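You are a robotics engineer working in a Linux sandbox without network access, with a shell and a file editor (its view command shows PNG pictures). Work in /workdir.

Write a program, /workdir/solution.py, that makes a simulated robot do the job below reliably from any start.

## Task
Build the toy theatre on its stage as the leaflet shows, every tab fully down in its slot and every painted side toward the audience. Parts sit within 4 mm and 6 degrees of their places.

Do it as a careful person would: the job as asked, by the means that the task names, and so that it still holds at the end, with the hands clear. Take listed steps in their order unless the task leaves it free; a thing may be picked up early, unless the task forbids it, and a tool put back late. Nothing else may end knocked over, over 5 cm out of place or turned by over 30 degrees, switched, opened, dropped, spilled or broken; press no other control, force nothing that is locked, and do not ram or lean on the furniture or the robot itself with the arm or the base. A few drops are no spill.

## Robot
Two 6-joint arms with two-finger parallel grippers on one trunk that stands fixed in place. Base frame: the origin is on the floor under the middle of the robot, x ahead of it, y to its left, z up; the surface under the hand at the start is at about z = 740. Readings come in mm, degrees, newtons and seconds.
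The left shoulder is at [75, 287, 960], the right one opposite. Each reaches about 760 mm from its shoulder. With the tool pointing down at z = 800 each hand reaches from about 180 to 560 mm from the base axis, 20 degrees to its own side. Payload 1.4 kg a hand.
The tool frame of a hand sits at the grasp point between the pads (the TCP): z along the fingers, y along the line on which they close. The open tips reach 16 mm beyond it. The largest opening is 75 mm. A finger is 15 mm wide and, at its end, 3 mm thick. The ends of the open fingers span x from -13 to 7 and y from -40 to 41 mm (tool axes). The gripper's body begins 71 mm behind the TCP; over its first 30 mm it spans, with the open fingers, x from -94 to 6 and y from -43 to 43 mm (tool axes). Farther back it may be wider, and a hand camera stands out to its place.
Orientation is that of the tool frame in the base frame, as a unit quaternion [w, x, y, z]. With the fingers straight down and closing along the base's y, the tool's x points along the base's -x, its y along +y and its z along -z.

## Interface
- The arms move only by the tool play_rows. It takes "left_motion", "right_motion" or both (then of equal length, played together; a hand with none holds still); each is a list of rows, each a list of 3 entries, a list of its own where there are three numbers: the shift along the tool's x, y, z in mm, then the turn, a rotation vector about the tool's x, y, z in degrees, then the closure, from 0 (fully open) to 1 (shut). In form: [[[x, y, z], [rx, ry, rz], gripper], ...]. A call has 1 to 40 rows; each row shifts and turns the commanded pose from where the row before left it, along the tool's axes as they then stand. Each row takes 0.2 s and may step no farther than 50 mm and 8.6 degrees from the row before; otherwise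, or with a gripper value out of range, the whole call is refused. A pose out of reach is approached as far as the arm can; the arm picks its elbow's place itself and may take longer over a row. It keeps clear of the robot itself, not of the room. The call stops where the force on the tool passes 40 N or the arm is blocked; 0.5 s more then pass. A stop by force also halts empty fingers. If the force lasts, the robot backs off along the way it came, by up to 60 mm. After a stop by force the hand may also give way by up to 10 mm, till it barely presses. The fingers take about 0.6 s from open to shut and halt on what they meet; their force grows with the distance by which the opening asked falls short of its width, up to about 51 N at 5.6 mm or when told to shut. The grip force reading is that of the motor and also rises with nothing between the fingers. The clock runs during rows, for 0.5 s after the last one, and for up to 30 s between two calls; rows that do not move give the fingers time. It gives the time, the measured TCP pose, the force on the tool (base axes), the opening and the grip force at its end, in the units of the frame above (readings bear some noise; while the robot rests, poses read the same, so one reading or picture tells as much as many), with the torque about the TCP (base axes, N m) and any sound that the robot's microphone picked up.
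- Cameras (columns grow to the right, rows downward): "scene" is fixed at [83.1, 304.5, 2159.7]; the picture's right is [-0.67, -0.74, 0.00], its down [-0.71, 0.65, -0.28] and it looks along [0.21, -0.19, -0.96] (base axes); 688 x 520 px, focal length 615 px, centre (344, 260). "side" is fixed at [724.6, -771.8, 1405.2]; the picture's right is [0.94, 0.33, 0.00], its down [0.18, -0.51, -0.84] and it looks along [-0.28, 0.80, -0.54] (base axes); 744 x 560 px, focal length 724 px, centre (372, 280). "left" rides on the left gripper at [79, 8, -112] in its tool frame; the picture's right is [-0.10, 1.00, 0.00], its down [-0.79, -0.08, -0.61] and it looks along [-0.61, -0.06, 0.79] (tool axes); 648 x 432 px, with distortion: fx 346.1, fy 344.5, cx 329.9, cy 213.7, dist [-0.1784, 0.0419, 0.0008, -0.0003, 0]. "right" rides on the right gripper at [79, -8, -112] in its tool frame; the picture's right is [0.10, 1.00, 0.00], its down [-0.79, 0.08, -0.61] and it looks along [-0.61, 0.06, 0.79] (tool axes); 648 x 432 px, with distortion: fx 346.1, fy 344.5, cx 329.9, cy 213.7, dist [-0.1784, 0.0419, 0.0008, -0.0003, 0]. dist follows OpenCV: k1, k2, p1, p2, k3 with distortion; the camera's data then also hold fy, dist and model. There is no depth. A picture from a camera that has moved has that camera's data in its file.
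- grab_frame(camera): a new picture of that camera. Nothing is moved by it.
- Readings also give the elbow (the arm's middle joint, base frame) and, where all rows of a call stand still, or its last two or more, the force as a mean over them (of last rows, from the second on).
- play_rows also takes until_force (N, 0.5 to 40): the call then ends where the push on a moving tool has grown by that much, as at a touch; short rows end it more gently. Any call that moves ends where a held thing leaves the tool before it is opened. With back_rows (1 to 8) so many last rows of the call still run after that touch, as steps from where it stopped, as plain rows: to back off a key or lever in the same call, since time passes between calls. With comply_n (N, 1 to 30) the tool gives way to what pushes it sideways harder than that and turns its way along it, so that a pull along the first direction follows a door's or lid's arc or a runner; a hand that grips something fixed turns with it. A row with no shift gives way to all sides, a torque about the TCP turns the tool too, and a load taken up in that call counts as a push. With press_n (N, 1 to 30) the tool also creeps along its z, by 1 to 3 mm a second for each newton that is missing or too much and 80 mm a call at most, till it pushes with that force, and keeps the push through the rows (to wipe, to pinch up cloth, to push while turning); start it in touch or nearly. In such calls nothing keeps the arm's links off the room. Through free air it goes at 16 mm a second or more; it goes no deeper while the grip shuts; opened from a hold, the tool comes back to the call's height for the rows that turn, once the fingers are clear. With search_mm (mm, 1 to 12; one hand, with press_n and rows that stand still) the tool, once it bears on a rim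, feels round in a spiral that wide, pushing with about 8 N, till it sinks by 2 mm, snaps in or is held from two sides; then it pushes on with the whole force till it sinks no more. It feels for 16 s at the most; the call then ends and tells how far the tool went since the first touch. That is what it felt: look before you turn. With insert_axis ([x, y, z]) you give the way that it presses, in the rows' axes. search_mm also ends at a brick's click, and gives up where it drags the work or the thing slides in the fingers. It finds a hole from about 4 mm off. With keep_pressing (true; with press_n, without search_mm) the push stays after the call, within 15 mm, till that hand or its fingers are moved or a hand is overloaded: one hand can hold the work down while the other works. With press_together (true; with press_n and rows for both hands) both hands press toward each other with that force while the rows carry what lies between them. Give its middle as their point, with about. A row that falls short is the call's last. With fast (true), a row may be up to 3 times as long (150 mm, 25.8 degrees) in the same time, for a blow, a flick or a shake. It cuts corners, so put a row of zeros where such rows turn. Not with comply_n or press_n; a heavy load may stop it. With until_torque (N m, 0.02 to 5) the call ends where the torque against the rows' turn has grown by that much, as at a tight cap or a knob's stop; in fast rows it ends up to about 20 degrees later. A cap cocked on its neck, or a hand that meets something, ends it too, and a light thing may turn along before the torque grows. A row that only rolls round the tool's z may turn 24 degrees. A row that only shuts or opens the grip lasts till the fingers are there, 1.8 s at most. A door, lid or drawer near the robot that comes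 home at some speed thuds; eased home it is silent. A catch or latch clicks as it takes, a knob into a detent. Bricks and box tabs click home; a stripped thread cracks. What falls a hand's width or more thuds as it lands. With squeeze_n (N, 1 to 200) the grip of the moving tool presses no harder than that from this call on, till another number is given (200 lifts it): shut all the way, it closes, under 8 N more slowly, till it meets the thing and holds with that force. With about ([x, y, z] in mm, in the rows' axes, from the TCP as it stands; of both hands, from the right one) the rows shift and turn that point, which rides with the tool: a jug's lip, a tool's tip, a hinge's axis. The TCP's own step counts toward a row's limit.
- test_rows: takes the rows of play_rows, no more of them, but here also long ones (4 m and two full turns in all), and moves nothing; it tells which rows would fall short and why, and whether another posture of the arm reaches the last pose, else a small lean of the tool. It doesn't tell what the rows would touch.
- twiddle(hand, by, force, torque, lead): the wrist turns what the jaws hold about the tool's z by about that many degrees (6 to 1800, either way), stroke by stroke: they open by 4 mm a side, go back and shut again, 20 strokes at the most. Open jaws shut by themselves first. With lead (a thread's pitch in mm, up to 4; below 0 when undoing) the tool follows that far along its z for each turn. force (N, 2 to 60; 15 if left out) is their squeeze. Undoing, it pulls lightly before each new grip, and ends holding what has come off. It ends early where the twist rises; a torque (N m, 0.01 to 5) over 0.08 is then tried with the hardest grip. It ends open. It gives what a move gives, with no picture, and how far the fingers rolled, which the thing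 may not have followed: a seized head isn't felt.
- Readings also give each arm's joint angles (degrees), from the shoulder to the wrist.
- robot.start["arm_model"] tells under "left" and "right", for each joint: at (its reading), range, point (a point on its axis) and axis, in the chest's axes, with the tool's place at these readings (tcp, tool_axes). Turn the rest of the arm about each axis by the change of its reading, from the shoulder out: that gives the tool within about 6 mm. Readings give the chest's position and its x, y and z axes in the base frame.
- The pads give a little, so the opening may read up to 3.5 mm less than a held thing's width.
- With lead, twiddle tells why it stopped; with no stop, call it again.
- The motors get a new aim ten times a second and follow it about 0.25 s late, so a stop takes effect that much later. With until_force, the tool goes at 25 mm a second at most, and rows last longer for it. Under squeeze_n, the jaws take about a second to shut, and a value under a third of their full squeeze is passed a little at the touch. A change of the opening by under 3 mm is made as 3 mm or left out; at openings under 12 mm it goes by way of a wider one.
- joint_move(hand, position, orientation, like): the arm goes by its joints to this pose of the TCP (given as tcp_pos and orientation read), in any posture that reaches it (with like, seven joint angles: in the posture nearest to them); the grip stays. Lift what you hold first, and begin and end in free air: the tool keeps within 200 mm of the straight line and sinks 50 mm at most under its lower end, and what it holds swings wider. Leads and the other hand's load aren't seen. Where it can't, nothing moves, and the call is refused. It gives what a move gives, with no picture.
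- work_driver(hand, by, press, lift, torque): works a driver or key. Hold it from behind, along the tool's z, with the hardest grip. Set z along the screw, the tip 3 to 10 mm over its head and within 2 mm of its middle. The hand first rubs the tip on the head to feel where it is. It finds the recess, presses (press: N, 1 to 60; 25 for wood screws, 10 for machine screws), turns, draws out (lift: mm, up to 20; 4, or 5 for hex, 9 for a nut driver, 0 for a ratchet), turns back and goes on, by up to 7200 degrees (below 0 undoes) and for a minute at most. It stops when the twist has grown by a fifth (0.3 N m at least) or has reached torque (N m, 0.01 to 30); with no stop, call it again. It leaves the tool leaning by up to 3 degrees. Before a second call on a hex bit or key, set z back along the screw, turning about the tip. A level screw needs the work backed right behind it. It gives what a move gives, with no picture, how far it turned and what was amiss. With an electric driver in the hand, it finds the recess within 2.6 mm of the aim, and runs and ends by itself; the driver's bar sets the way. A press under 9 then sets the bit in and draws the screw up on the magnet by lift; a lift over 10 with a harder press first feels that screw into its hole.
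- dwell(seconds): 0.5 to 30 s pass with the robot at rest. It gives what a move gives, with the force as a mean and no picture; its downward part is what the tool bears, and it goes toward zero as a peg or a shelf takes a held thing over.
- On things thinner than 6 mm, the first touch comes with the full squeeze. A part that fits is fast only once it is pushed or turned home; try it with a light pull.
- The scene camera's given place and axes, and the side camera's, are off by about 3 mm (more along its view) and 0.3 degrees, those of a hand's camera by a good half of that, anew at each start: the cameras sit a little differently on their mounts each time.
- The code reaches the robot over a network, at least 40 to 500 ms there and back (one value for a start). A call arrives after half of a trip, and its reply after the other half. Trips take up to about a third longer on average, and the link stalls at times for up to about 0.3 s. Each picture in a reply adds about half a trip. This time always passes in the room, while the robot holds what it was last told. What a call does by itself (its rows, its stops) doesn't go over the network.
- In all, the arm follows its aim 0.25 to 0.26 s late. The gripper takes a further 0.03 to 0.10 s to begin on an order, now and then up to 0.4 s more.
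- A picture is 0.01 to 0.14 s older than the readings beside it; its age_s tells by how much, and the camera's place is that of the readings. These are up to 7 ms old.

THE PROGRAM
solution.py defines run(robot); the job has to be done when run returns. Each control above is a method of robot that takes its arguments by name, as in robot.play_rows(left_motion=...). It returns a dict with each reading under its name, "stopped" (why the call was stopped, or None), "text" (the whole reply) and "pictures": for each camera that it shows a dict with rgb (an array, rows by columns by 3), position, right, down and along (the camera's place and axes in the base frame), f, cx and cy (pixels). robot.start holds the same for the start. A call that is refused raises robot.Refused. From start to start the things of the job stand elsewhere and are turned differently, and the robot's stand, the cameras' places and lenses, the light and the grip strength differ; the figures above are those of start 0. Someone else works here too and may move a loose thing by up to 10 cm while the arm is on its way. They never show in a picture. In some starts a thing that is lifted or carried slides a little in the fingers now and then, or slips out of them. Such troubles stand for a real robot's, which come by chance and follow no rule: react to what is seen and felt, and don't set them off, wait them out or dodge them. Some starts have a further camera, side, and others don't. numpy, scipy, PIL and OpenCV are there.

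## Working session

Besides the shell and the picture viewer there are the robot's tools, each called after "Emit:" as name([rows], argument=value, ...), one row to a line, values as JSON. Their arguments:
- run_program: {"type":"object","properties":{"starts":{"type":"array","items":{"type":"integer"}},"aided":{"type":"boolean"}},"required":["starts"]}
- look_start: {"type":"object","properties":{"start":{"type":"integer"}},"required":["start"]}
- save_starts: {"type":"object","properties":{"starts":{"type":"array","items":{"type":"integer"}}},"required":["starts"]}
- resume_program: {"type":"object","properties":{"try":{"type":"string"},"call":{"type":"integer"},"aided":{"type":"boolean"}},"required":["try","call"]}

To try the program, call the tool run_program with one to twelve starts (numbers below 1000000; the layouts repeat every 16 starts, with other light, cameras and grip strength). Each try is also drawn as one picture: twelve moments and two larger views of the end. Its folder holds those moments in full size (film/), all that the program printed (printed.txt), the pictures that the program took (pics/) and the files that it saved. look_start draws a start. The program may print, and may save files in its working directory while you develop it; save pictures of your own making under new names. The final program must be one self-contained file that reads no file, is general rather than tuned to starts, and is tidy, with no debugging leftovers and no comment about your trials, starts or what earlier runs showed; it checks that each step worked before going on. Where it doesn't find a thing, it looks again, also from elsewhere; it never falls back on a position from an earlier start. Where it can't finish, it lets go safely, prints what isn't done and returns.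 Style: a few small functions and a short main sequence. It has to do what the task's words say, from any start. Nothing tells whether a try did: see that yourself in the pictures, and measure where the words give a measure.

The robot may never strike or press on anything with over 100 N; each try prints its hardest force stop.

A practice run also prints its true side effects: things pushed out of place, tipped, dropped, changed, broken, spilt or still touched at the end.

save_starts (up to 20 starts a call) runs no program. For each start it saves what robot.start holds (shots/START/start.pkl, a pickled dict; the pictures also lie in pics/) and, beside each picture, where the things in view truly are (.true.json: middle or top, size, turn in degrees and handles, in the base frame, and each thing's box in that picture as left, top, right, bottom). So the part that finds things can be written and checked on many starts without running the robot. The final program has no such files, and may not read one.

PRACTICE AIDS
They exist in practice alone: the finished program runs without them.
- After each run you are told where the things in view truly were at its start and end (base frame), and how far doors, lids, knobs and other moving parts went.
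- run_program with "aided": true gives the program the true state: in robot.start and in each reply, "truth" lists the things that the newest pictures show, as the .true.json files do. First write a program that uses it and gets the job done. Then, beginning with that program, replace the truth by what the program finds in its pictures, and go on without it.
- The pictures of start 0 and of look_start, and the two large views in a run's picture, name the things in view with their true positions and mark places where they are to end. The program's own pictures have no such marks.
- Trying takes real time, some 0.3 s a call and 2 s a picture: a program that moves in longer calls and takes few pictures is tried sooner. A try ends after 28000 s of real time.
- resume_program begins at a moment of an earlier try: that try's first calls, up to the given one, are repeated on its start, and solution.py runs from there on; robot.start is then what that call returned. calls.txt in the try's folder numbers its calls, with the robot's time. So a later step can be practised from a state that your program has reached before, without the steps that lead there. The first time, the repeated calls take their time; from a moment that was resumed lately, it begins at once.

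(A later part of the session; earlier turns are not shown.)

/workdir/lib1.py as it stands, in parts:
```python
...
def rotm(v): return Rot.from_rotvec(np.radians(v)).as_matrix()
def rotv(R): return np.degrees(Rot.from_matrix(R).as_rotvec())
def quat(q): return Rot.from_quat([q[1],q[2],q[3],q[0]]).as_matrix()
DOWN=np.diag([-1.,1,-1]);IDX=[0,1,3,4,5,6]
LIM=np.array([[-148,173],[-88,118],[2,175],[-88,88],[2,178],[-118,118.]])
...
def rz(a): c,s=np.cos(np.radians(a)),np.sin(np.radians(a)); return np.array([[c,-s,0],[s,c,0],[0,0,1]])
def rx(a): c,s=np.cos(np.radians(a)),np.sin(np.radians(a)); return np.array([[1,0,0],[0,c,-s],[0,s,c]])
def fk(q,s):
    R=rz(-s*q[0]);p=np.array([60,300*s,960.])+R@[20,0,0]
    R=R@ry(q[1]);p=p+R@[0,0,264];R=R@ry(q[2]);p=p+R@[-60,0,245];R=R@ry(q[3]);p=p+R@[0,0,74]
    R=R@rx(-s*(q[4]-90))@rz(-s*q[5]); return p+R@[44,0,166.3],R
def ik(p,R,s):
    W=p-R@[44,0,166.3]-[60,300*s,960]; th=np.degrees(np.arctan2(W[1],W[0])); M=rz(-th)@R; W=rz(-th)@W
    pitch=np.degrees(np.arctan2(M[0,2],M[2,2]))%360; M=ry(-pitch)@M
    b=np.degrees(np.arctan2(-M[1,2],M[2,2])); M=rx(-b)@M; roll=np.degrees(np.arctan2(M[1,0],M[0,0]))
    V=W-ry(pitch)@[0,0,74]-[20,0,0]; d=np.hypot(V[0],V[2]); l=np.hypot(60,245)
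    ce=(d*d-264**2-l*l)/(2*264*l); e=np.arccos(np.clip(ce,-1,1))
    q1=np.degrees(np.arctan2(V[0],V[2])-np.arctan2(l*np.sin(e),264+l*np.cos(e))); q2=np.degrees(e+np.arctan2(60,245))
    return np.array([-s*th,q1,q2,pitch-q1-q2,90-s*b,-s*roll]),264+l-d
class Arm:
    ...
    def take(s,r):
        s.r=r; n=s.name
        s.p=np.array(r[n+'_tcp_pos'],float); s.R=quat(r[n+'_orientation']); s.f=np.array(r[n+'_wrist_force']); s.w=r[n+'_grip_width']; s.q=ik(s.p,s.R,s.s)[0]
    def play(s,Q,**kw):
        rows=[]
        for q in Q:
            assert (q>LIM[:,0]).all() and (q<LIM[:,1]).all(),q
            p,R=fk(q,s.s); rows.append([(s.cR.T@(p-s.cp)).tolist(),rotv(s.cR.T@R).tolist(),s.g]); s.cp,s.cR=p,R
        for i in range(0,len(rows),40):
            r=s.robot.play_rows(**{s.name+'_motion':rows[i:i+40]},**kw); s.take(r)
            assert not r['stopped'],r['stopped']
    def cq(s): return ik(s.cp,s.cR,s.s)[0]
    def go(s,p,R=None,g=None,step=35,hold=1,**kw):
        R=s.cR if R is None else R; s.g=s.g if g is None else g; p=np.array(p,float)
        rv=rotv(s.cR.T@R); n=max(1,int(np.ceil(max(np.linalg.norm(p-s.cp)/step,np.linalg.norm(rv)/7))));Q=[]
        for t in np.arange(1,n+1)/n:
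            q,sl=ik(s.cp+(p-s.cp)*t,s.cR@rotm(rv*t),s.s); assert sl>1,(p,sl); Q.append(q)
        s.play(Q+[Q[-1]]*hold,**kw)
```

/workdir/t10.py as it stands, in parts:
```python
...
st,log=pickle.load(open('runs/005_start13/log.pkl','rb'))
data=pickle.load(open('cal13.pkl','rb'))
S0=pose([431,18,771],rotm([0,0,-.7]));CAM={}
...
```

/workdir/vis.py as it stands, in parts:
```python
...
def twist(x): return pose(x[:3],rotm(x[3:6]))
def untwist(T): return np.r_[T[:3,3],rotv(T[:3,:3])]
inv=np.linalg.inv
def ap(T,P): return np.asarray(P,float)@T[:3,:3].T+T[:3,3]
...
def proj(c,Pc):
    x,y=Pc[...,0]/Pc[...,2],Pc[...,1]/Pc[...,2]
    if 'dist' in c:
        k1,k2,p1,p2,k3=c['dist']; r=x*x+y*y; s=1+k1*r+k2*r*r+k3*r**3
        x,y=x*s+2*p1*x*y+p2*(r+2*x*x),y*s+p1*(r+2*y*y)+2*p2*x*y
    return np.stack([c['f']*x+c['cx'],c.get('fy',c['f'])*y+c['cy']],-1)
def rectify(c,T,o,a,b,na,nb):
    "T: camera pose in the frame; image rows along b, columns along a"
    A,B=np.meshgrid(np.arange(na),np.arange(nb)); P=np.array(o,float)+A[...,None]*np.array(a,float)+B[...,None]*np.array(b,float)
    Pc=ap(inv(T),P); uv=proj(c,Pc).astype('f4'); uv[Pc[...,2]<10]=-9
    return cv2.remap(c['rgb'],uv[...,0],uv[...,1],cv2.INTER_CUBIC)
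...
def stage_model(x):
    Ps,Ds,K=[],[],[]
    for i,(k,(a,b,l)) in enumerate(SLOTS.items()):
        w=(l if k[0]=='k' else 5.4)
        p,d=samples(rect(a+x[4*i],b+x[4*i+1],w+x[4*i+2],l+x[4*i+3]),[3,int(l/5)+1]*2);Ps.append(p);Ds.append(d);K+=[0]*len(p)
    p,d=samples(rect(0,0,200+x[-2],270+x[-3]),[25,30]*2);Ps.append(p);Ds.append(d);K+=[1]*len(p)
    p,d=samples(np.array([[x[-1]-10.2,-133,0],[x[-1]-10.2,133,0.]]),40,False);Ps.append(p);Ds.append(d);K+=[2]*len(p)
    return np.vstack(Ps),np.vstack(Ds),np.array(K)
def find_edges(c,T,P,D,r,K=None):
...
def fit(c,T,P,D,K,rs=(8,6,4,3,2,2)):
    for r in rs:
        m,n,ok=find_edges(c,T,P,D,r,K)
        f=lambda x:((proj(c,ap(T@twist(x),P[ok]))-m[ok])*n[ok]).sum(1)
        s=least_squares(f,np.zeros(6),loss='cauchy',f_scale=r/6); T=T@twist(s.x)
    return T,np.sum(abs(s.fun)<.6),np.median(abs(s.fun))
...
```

```bash
cd /workdir; cat > t11.py <<'E'
from vis import *
st,log=pickle.load(open('runs/005_start13/log.pkl','rb'))
cam=pickle.load(open('cam13.pkl','rb'))
P,D,K=stage_model(np.zeros(59))
for i in list(range(14,21))+list(range(34,42)):
    T,n,m=fit(log[i]['pic'],inv(cam[i]),P,D,K)
    print(i,n,round(m,2),cam[i][:3,3],inv(T)[:3,3]-cam[i][:3,3],rotv(inv(T)[:3,:3]@cam[i][:3,:3].T))
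E
python3 t11.py
```

```text
14 154 0.15 [-23.94 391.89 302.67] [-0.22 -1.48 -0.5 ] [-0.62 -0.3  -0.08]
15 333 0.12 [-135.52  336.83  303.73] [-1.3  -1.73  0.58] [-0.55 -0.21 -0.12]
16 355 0.12 [-229.56  333.62  273.57] [-1.95 -2.36 -1.18] [-0.54 -0.4   0.03]
17 226 0.14 [-207.21  336.64  236.03] [-2.47 -2.56 -0.77] [-0.39 -0.22 -0.14]
18 323 0.16 [-277.47  332.69  162.86] [-1.02 -3.8  -2.64] [-0.51 -0.37  0.07]
19 341 0.15 [-264.95  275.9   153.34] [-1.5  -1.64 -2.06] [-0.47 -0.3   0.14]
20 86 0.62 [-263.34  390.89  151.55] [17.28 13.96 12.96] [ 0.02  1.57 -3.35]
34 96 0.29 [-115.02 -463.34  288.38] [-14.25  15.09  13.7 ] [-2.13 -1.85 -1.38]
35 58 0.18 [ -11.6  -491.15  318.04] [-21.99 -20.57  63.62] [-3.37 -2.46 -1.23]
36 64 0.15 [-128.3  -440.98  314.19] [-1.32 -2.35 -1.85] [ 0.34 -0.47 -0.08]
37 161 0.12 [-224.53 -442.69  282.6 ] [-0.66 -3.52  2.58] [ 0.05 -0.55 -0.12]
38 40 0.13 [-199.47 -444.67  248.02] [-3.14 -1.64  0.6 ] [ 0.33 -0.6  -0.29]
39 50 0.27 [-273.83 -443.83  174.63] [ 85.17 108.24 -68.25] [ 1.97 -1.36 -1.64]
40 90 0.47 [-256.5  -386.51  166.23] [ 46.61  62.23 -47.71] [ 1.86 -1.13 -1.14]
41 13 0.51 [-258.06 -503.13  165.78] [179.54  77.4  -43.28] [ 1.68  4.9  12.09]
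```

```bash
cd /workdir; cat > t11.py <<'E'
from vis import *
st,log=pickle.load(open('runs/005_start13/log.pkl','rb'))
cam=pickle.load(open('cam13.pkl','rb'))
P,D,K=stage_model(np.zeros(59))
for i in (15,16,17,18,19,37):
    T,n,m=fit(log[i]['pic'],inv(cam[i]),P,D,K); cam[i]=inv(T)
def face(i,X,Y,w,h,s=5):
    im=rectify(log[i]['pic'],cam[i],[X-1.5,Y+w/2,h],[0,-1/s,0],[0,0,-1/s],int(w*s),int((h+8)*s))[...,::-1].copy(); im=cv2.convertScaleAbs(im,alpha=1.7)
    for z in range(0,h,10): cv2.line(im,(0,(h-z)*s),(10,(h-z)*s),(0,255,255));cv2.putText(im,str(z),(11,(h-z)*s+4),0,.35,(0,255,255))
    for y in range(-200,200,10):
        x=int((w/2-y)*s); cv2.line(im,(x,0),(x,8),(0,255,255));cv2.putText(im,str(y),(x-8,20),0,.33,(0,255,255))
    return im
def sheet(rows):
    rs=[]
    for r in rows:
        H=max(a.shape[0] for a in r); rs.append(np.hstack([np.pad(a,((0,H-a.shape[0]),(0,4),(0,0))) for a in r]))
    W=max(a.shape[1] for a in rs); return np.vstack([np.pad(a,((0,4),(0,W-a.shape[1]),(0,0))) for a in rs])
if __name__=='__main__':
  cv2.imwrite('v/a.png',sheet([[face(18,-135,324,130,25),face(19,-135,324,130,25)],[face(18,-80,230,120,45),face(19,-80,230,120,45)],[face(18,-25,332,120,75),face(17,-25,332,120,75)]]))
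  cv2.imwrite('v/b.png',sheet([[face(17,30,212,80,130,4),face(17,30,302,80,130,4),face(19,30,212,80,130,4),face(19,30,302,80,130,4)],[face(39,-80,-282,230,75,4),face(39,-135,-282,90,50,4)]]))
E
python3 t11.py
```

```text
(no output)
```

View /workdir/v/a.png

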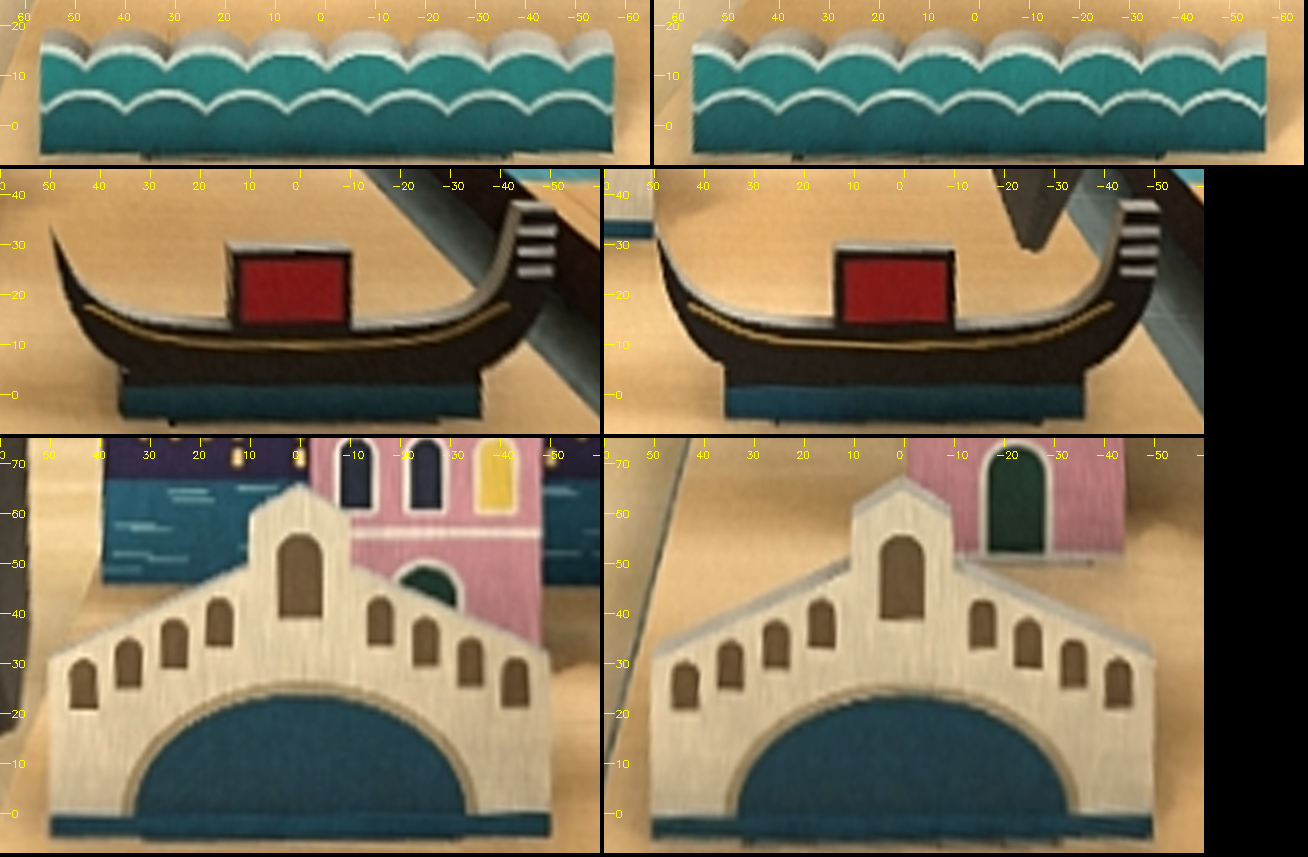

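View /workdir/v/b.png

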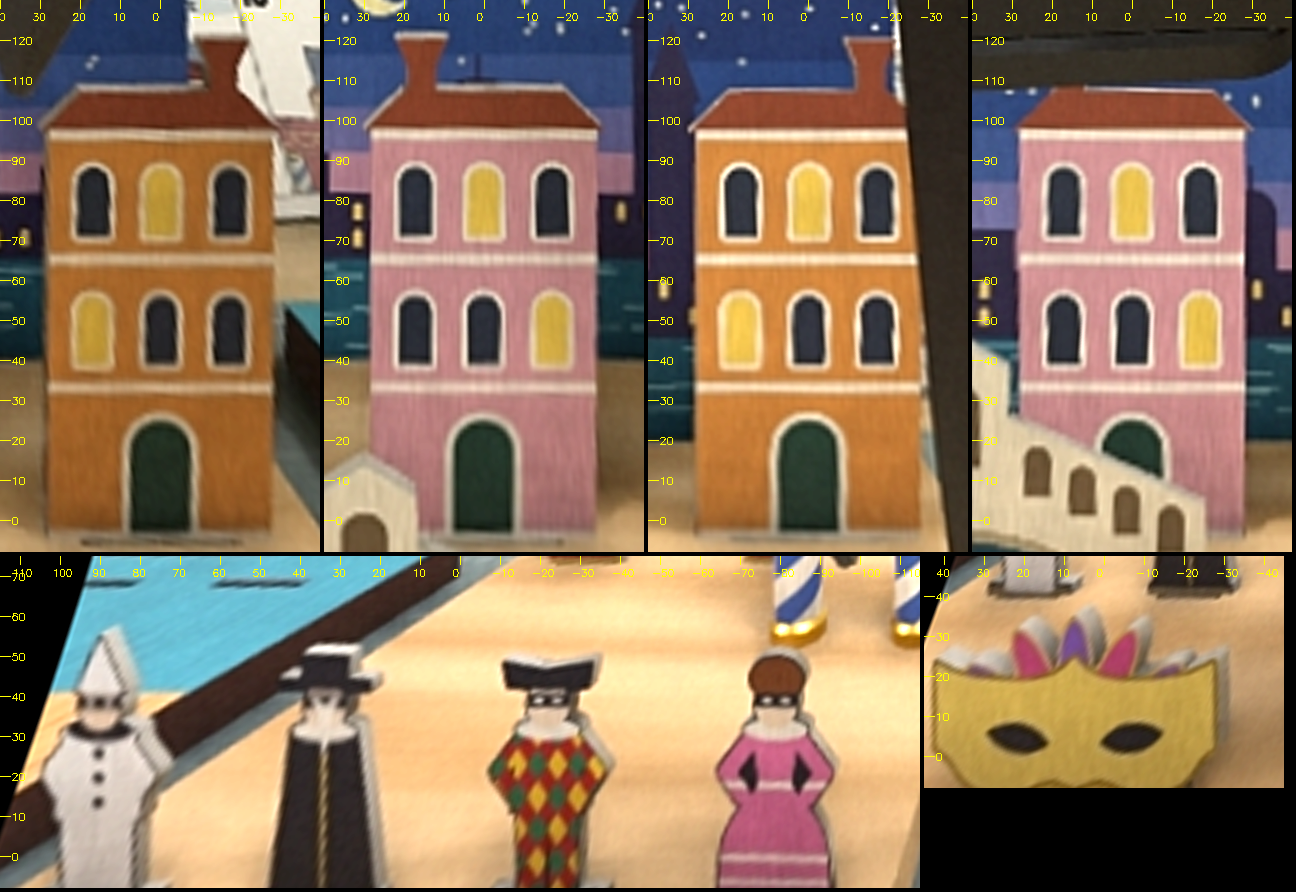

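```bash
cd /workdir; cat > e9.py <<'E'
def pose(p=(0,0,0),R=None):
    T=np.eye(4); T[:3,3]=p
    if R is not None: T[:3,:3]=R
    return T
def campose(c):
    R=np.array([c['right'],c['down'],c['along']]).T; u,_,v=np.linalg.svd(R); return pose(c['position'],u@v)
def run(robot):
    L=Arm(robot,'left');Rr=Arm(robot,'right');log=[]
    for A in (L,Rr): A.HE=np.linalg.inv(pose(A.p,A.R))@campose(robot.start['pictures'][A.name])
    def shot(A):
        r=robot.grab_frame(camera=A.name); log.append(dict(name=A.name,pic=r['pictures'][A.name],L=(L.p,L.R,L.w,L.q),R=(Rr.p,Rr.R,Rr.w,Rr.q)))
    def aim(A,c,t,up=19):
        c=np.array(c,float);d=np.array(t)-c;d/=np.linalg.norm(d);r=np.cross([0,0,1],d);r/=np.linalg.norm(r)
        T=pose(c,np.c_[r,np.cross(d,r),d]@rx(-up))@np.linalg.inv(A.HE)
        q,sl=ik(T[:3,3],T[:3,:3],A.s)
        if sl<2 or (q<LIM[:,0]+1).any() or (q>LIM[:,1]-1).any(): print('unreach',c,q,sl); return False
        q0=A.cq(); n=int(np.abs(q-q0).sum()/6)+2
        A.play([q0+(q-q0)*t for t in np.arange(1,n+1)/n]+[q]*2); return True
    S=np.array([431,18,771.])
    L.go([300,380,980]); Rr.go([280,-300,1000])
    for c,t in (((-270,-200,150),(-80,-200,20)),((-250,-280,130),(-80,-230,20)),((-280,-150,130),(-100,-200,20)),((-240,-230,190),(60,-200,60)),((-180,-150,190),(60,-200,60)),((-200,-260,190),(60,-220,60)),((-200,-100,250),(-20,-230,0))):
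        if aim(Rr,S+c,S+t): shot(Rr)
    Rr.go([280,-300,1000],DOWN)
    for c,t in (((-200,100,250),(-20,230,0)),((-160,140,220),(80,220,60))):
        if aim(L,S+c,S+t): shot(L)
    L.go([380,150,930],DOWN)
    aim(Rr,[380,-230,1010],[380,150,1010]); shot(Rr)
    L.go(L.cp,rz(-88)@DOWN,hold=3); shot(Rr)
    L.go(L.cp,g=.96,hold=5); shot(Rr)
    L.go(L.cp,rz(88)@DOWN,hold=3); shot(Rr)
    L.go(L.cp,DOWN,hold=3); shot(Rr)
    Rr.go([280,-380,1000],DOWN)
    pickle.dump((dict(robot.start),log),open('log.pkl','wb'))
    B=np.array([.3,.8,.65,.35,.5,.5]); rs=np.random.RandomState(0)
    for p0,R0 in (([450,50,850],rx(-20)@rz(-90)@DOWN),([330,110,840],rx(-5)@rz(-90)@DOWN),([500,0,880],rx(-45)@rz(-90)@DOWN)):
        p0=np.array(p0,float); L.go(p0+[0,0,30],R0)
        for n,amp in ((4,.6),(7,.6),(4,1.2)):
          for k in range(4):
            p=p0+rs.randn(3)*[1,1,0]; Q=lambda h:ik(p+[0,0,h],R0,1)[0]
            sg=np.sign(Q(0)-Q(5)+[1e-3,0,0,0,1e-3,1e-3])
            rows=[Q(20)-sg*(B+amp)]*3+[Q(20*(1-t))+sg*(B-amp*max(0,1-1.6*t)) for t in np.arange(1,n+1)/n]
            L.play(rows); a=(L.p-p,L.q-Q(0))
            L.play([Q(-4)+sg*B,Q(-8)+sg*B])
            print(n,amp,a[0],a[1],'then',L.p-p+[0,0,8],L.q-Q(-8))
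        print(sg,Q(0)-Q(10))
E
cat lib1.py e9.py > solution.py
```

```text
(no output)
```

Emit:
run_program(starts=[13])

```text
start 13: the program crashed; ended at 96 s after 37 calls; force stops 0; side effects: none; picture: runs/009_start13/film.png
truly, at the start (base frame, mm): toy stage middle [431.0, 18.0, 760.0], turned -91.0 degrees; cream bridge middle [411.0, 351.0, 795.0], turned -91.0 degrees; black gondola middle [354.0, 249.0, 781.0], turned -91.0 degrees; teal wave strip middle [300.0, 344.0, 771.0], turned -91.0 degrees; red harlequin figure middle [346.0, -291.0, 791.0], turned -91.0 degrees; pink lady figure middle [345.0, -347.0, 791.0], turned -91.0 degrees; white clown figure middle [348.0, -179.0, 794.0], turned -91.0 degrees; black doctor figure middle [347.0, -235.0, 792.0], turned -91.0 degrees; orange house middle [464.0, 230.0, 822.0], turned -91.0 degrees; pink house middle [465.0, 320.0, 822.0], turned -91.0 degrees; blue backdrop middle [522.0, 299.0, 829.0], turned -91.0 degrees; left red curtain middle [512.0, -195.0, 822.0], turned -91.0 degrees; right red curtain middle [511.0, -275.0, 822.0], turned -91.0 degrees; gold mask crest middle [291.0, -262.0, 784.0], turned -91.0 degrees; striped column middle [456.0, -309.0, 829.0], turned -91.0 degrees; striped column middle [455.0, -356.0, 829.0], turned -91.0 degrees
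truly, at the end (base frame, mm): toy stage middle [431.0, 18.0, 760.0], turned -91.0 degrees; cream bridge middle [411.0, 351.0, 795.0], turned -91.0 degrees; black gondola middle [354.0, 249.0, 781.0], turned -91.0 degrees; teal wave strip middle [300.0, 344.0, 771.0], turned -91.0 degrees; red harlequin figure middle [346.0, -291.0, 791.0], turned -91.0 degrees; pink lady figure middle [345.0, -347.0, 791.0], turned -91.0 degrees; white clown figure middle [348.0, -179.0, 794.0], turned -91.0 degrees; black doctor figure middle [347.0, -235.0, 792.0], turned -91.0 degrees; orange house middle [464.0, 230.0, 822.0], turned -91.0 degrees; pink house middle [465.0, 320.0, 822.0], turned -91.0 degrees; blue backdrop middle [522.0, 299.0, 829.0], turned -91.0 degrees; left red curtain middle [512.0, -195.0, 822.0], turned -91.0 degrees; right red curtain middle [511.0, -275.0, 822.0], turned -91.0 degrees; gold mask crest middle [291.0, -262.0, 784.0], turned -91.0 degrees; striped column middle [456.0, -309.0, 829.0], turned -91.0 degrees; striped column middle [455.0, -356.0, 829.0], turned -91.0 degrees
4 0.6 [-1.16  1.3  -0.5 ] [ 0.02 -0.22  0.47 -0.13  0.27  0.23] then [-1.46  1.3  -1.1 ] [ 0.04 -0.24  0.64 -0.3   0.27  0.25]
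Traceback (most recent call last):
  File "solution.py", line 86, in run
    L.play(rows); a=(L.p-p,L.q-Q(0))
    ~~~~~~^^^^^^
  File "solution.py", line 36, in play
    r=s.robot.play_rows(**{s.name+'_motion':rows[i:i+40]},**kw); s.take(r)
Refused: row 1 steps farther than a row can; nothing moved
```

```bash
cd /workdir; head -5 runs/009_start13/printed.txt; python3 -c "
import pickle,numpy as np,cv2
st,log=pickle.load(open('runs/009_start13/log.pkl','rb'))
ims=[l['pic']['rgb'] for l in log]; print(len(ims))
a=np.vstack([np.hstack(ims[0:2]),np.hstack(ims[2:4]),np.hstack(ims[4:6])])
cv2.imwrite('v/a.png',a[...,::-1])
a=np.vstack([np.hstack([ims[-5],ims[-4]]),np.hstack(ims[-3:-1]),np.hstack([ims[-1],ims[-6]])])
cv2.imwrite('v/b.png',a[...,::-1])
"
```

```text
4 0.6 [-1.16  1.3  -0.5 ] [ 0.02 -0.22  0.47 -0.13  0.27  0.23] then [-1.46  1.3  -1.1 ] [ 0.04 -0.24  0.64 -0.3   0.27  0.25]
Traceback (most recent call last):
14
```

View /workdir/v/a.png

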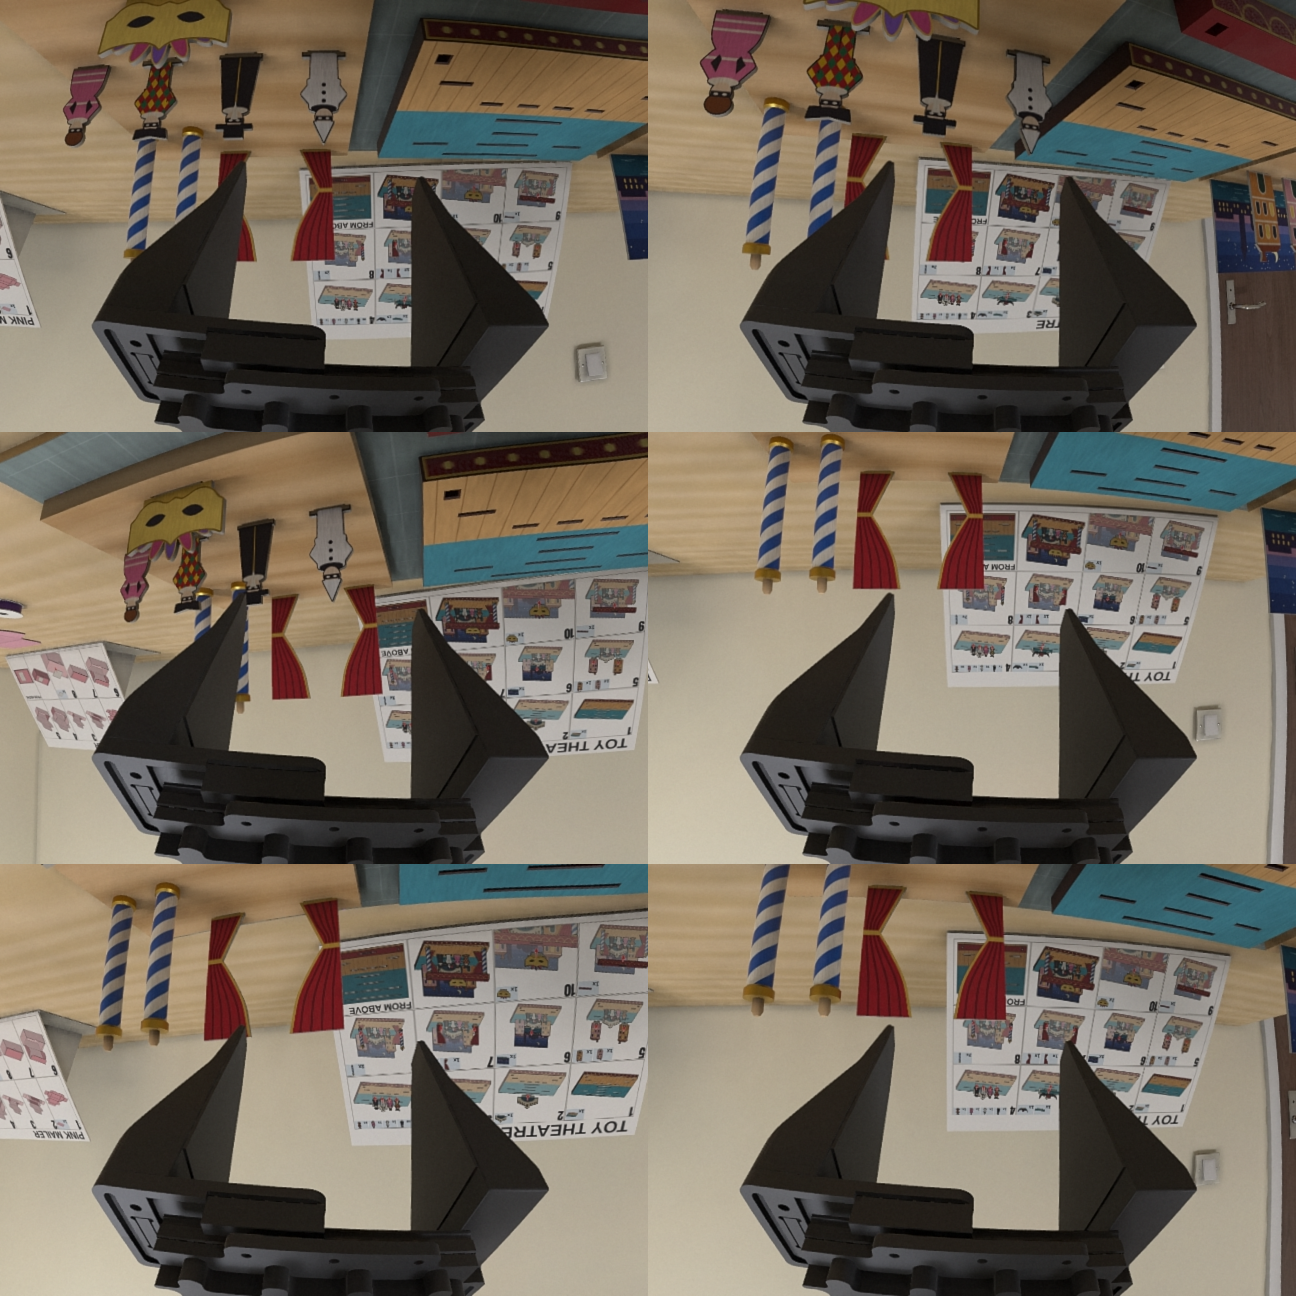

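View /workdir/v/b.png

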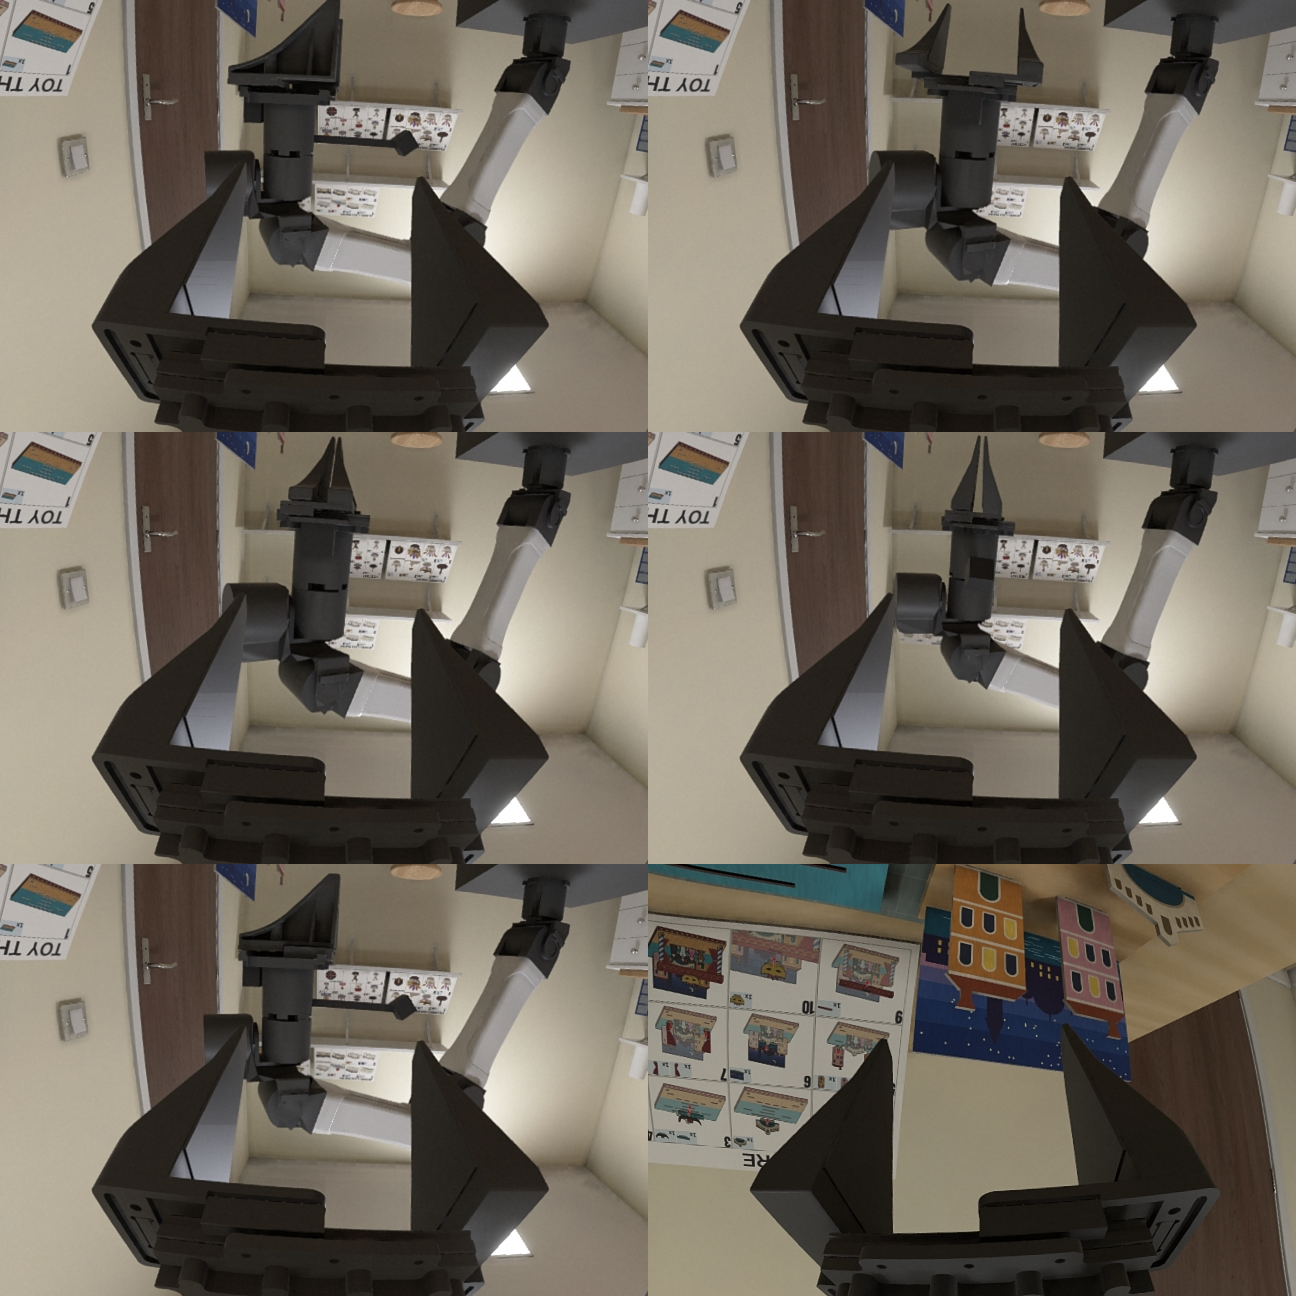

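```bash
cd /workdir; cat > t12.py <<'E'
from vis import *
st,log=pickle.load(open('runs/009_start13/log.pkl','rb'))
S0=pose([431,18,771],rotm([0,0,-.7]))
X={'left':None,'right':None}
data=pickle.load(open('cal13.pkl','rb')); st5,log5=pickle.load(open('runs/005_start13/log.pkl','rb'))
HE={n:inv(pose(st[n+'_tcp_pos'],quat(st[n+'_orientation'])))@campose(st['pictures'][n]) for n in X}
for name,sg,idx in (('left',1,range(21)),('right',-1,range(21,42))):
    Q=[ik(*(lambda T:(T[:3,3],T[:3,:3]))(campose(log5[i]['pic'])@inv(HE[name])),sg)[0] for i in idx]
    def pred(x,q): return inv(S0@twist([x[0],x[1],0,0,0,x[2]]))@pose(*fk(q+x[3:9],sg))@twist(x[9:15])@HE[name]
    def f(x): return np.r_[np.concatenate([untwist(T@pred(x,q))/[.7,.7,.7,.15,.15,.15] for (qm,T,Tm),q in zip(data[name],Q)]),x[:3]/[.5,.5,.3],x[3:9]/3,x[9:15]/[1.5,1.5,1.5,.2,.2,.2]]
    X[name]=least_squares(f,np.zeros(15)).x
def tool(l,name): x=X[name]; return inv(S0@twist([x[0],x[1],0,0,0,x[2]]))@pose(*fk(l[name[0].upper()][3]+x[3:9],1 if name=='left' else -1))
cam={i:tool(l,l['name'])@twist(X[l['name']][9:15])@HE[l['name']] for i,l in enumerate(log)}
P,D,K=stage_model(np.zeros(59))
for i in range(9):
    c=log[i]['pic'];T=inv(cam[i])
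    for r in (6,5,4,3,2,2):
        m,n,ok=find_edges(c,T,P,D,r,K)
        f=lambda x:np.r_[((proj(c,ap(T@twist(x),P[ok]))-m[ok])*n[ok]).sum(1),untwist(T@twist(x)@cam[i])*[.03,.03,.03,.1,.1,.1]]
        s=least_squares(f,np.zeros(6),loss='cauchy',f_scale=r/6); T=T@twist(s.x)
    print(i,np.sum(abs(s.fun)<.6),np.median(abs(s.fun)).round(2),inv(T)[:3,3]-cam[i][:3,3],rotv(inv(T)[:3,:3]@cam[i][:3,:3].T)); cam[i]=inv(T)
def face(i,X,Y,w,h,s=5):
    im=rectify(log[i]['pic'],cam[i],[X-1.5,Y+w/2,h-5.4],[0,-1/s,0],[0,0,-1/s],int(w*s),int((h+4)*s))[...,::-1].copy(); im=cv2.convertScaleAbs(im,alpha=1.7)
    for z in range(0,h,5): cv2.line(im,(0,(h-z)*s),(6,(h-z)*s),(0,255,255));cv2.putText(im,str(z),(7,(h-z)*s+4),0,.35,(0,255,255))
    for y in range(-200,200,5):
        x=int((w/2-y)*s); cv2.line(im,(x,0),(x,8),(0,255,255));cv2.putText(im,str(y),(x-8,20),0,.33,(0,255,255))
        for z in range(0,h,5): cv2.circle(im,(x,(h-z)*s),1,(255,255,0),-1)
    return im
from t11 import sheet
if __name__=='__main__':
  cv2.imwrite('v/a.png',sheet([[face(2,-80,-198,40,75,8),face(0,-80,-254,40,75,8),face(0,-80,-310,40,75,8),face(1,-80,-366,40,75,8)],[face(2,-135,-282,80,55,8),face(0,-135,-282,80,55,8)]]))
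  def side(i,a,b,o):
    im=rectify(log[i]['pic'],inv(tool(log[i],'left'))@cam[i],np.array(o)-150*np.array(a)+[0,0,-280],np.array(a)*.5,[0,0,.5],600,620)[...,::-1].copy(); im=cv2.convertScaleAbs(im,alpha=2)
    for u in range(-140,150,20):
        cv2.putText(im,str(u),((u+150)*2-10,12),0,.33,(0,255,255))
        for z in range(-260,30,20): cv2.circle(im,((u+150)*2,(z+280)*2),1,(0,255,255),-1); cv2.putText(im,str(z),(0,(z+280)*2+4),0,.33,(0,255,255))
    return im
  cv2.imwrite('v/b.png',sheet([[side(9,[1,0,0],0,[0,0,0]),side(13,[1,0,0],0,[0,0,0])],[side(10,[0,1,0],0,[-10,0,0]),side(12,[0,1,0],0,[0,0,0])]]))
  cv2.imwrite('v/c.png',sheet([[face(3,85,-212,56,130,6),face(3,85,-292,56,130,6),face(3,30,-327,36,145,6),face(5,30,-327,36,145,6)]]))
E
python3 t12.py
```

```text
0 376 0.15 [ 0.74 -0.8   4.6 ] [0.1  0.23 0.22]
1 409 0.17 [ 1.29 -0.83  3.83] [ 0.01 -0.17  0.21]
2 337 0.14 [0.23 0.36 3.89] [0.01 0.26 0.05]
3 254 0.1 [-2.01 -0.37  4.96] [-0.02 -0.01  0.38]
4 96 0.1 [-1.19  0.4   3.29] [-0.09  0.07  0.06]
5 189 0.12 [-1.2  -0.5   4.46] [ 0.01 -0.19  0.23]
6 173 0.09 [-0.09  0.55  3.14] [ 0.03  0.16 -0.06]
7 174 0.08 [-1.33 -0.01  1.27] [-0.23  0.27  0.12]
8 42 0.07 [-63.25  -2.7  -97.46] [ -0.23 -19.91  -0.15]
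```

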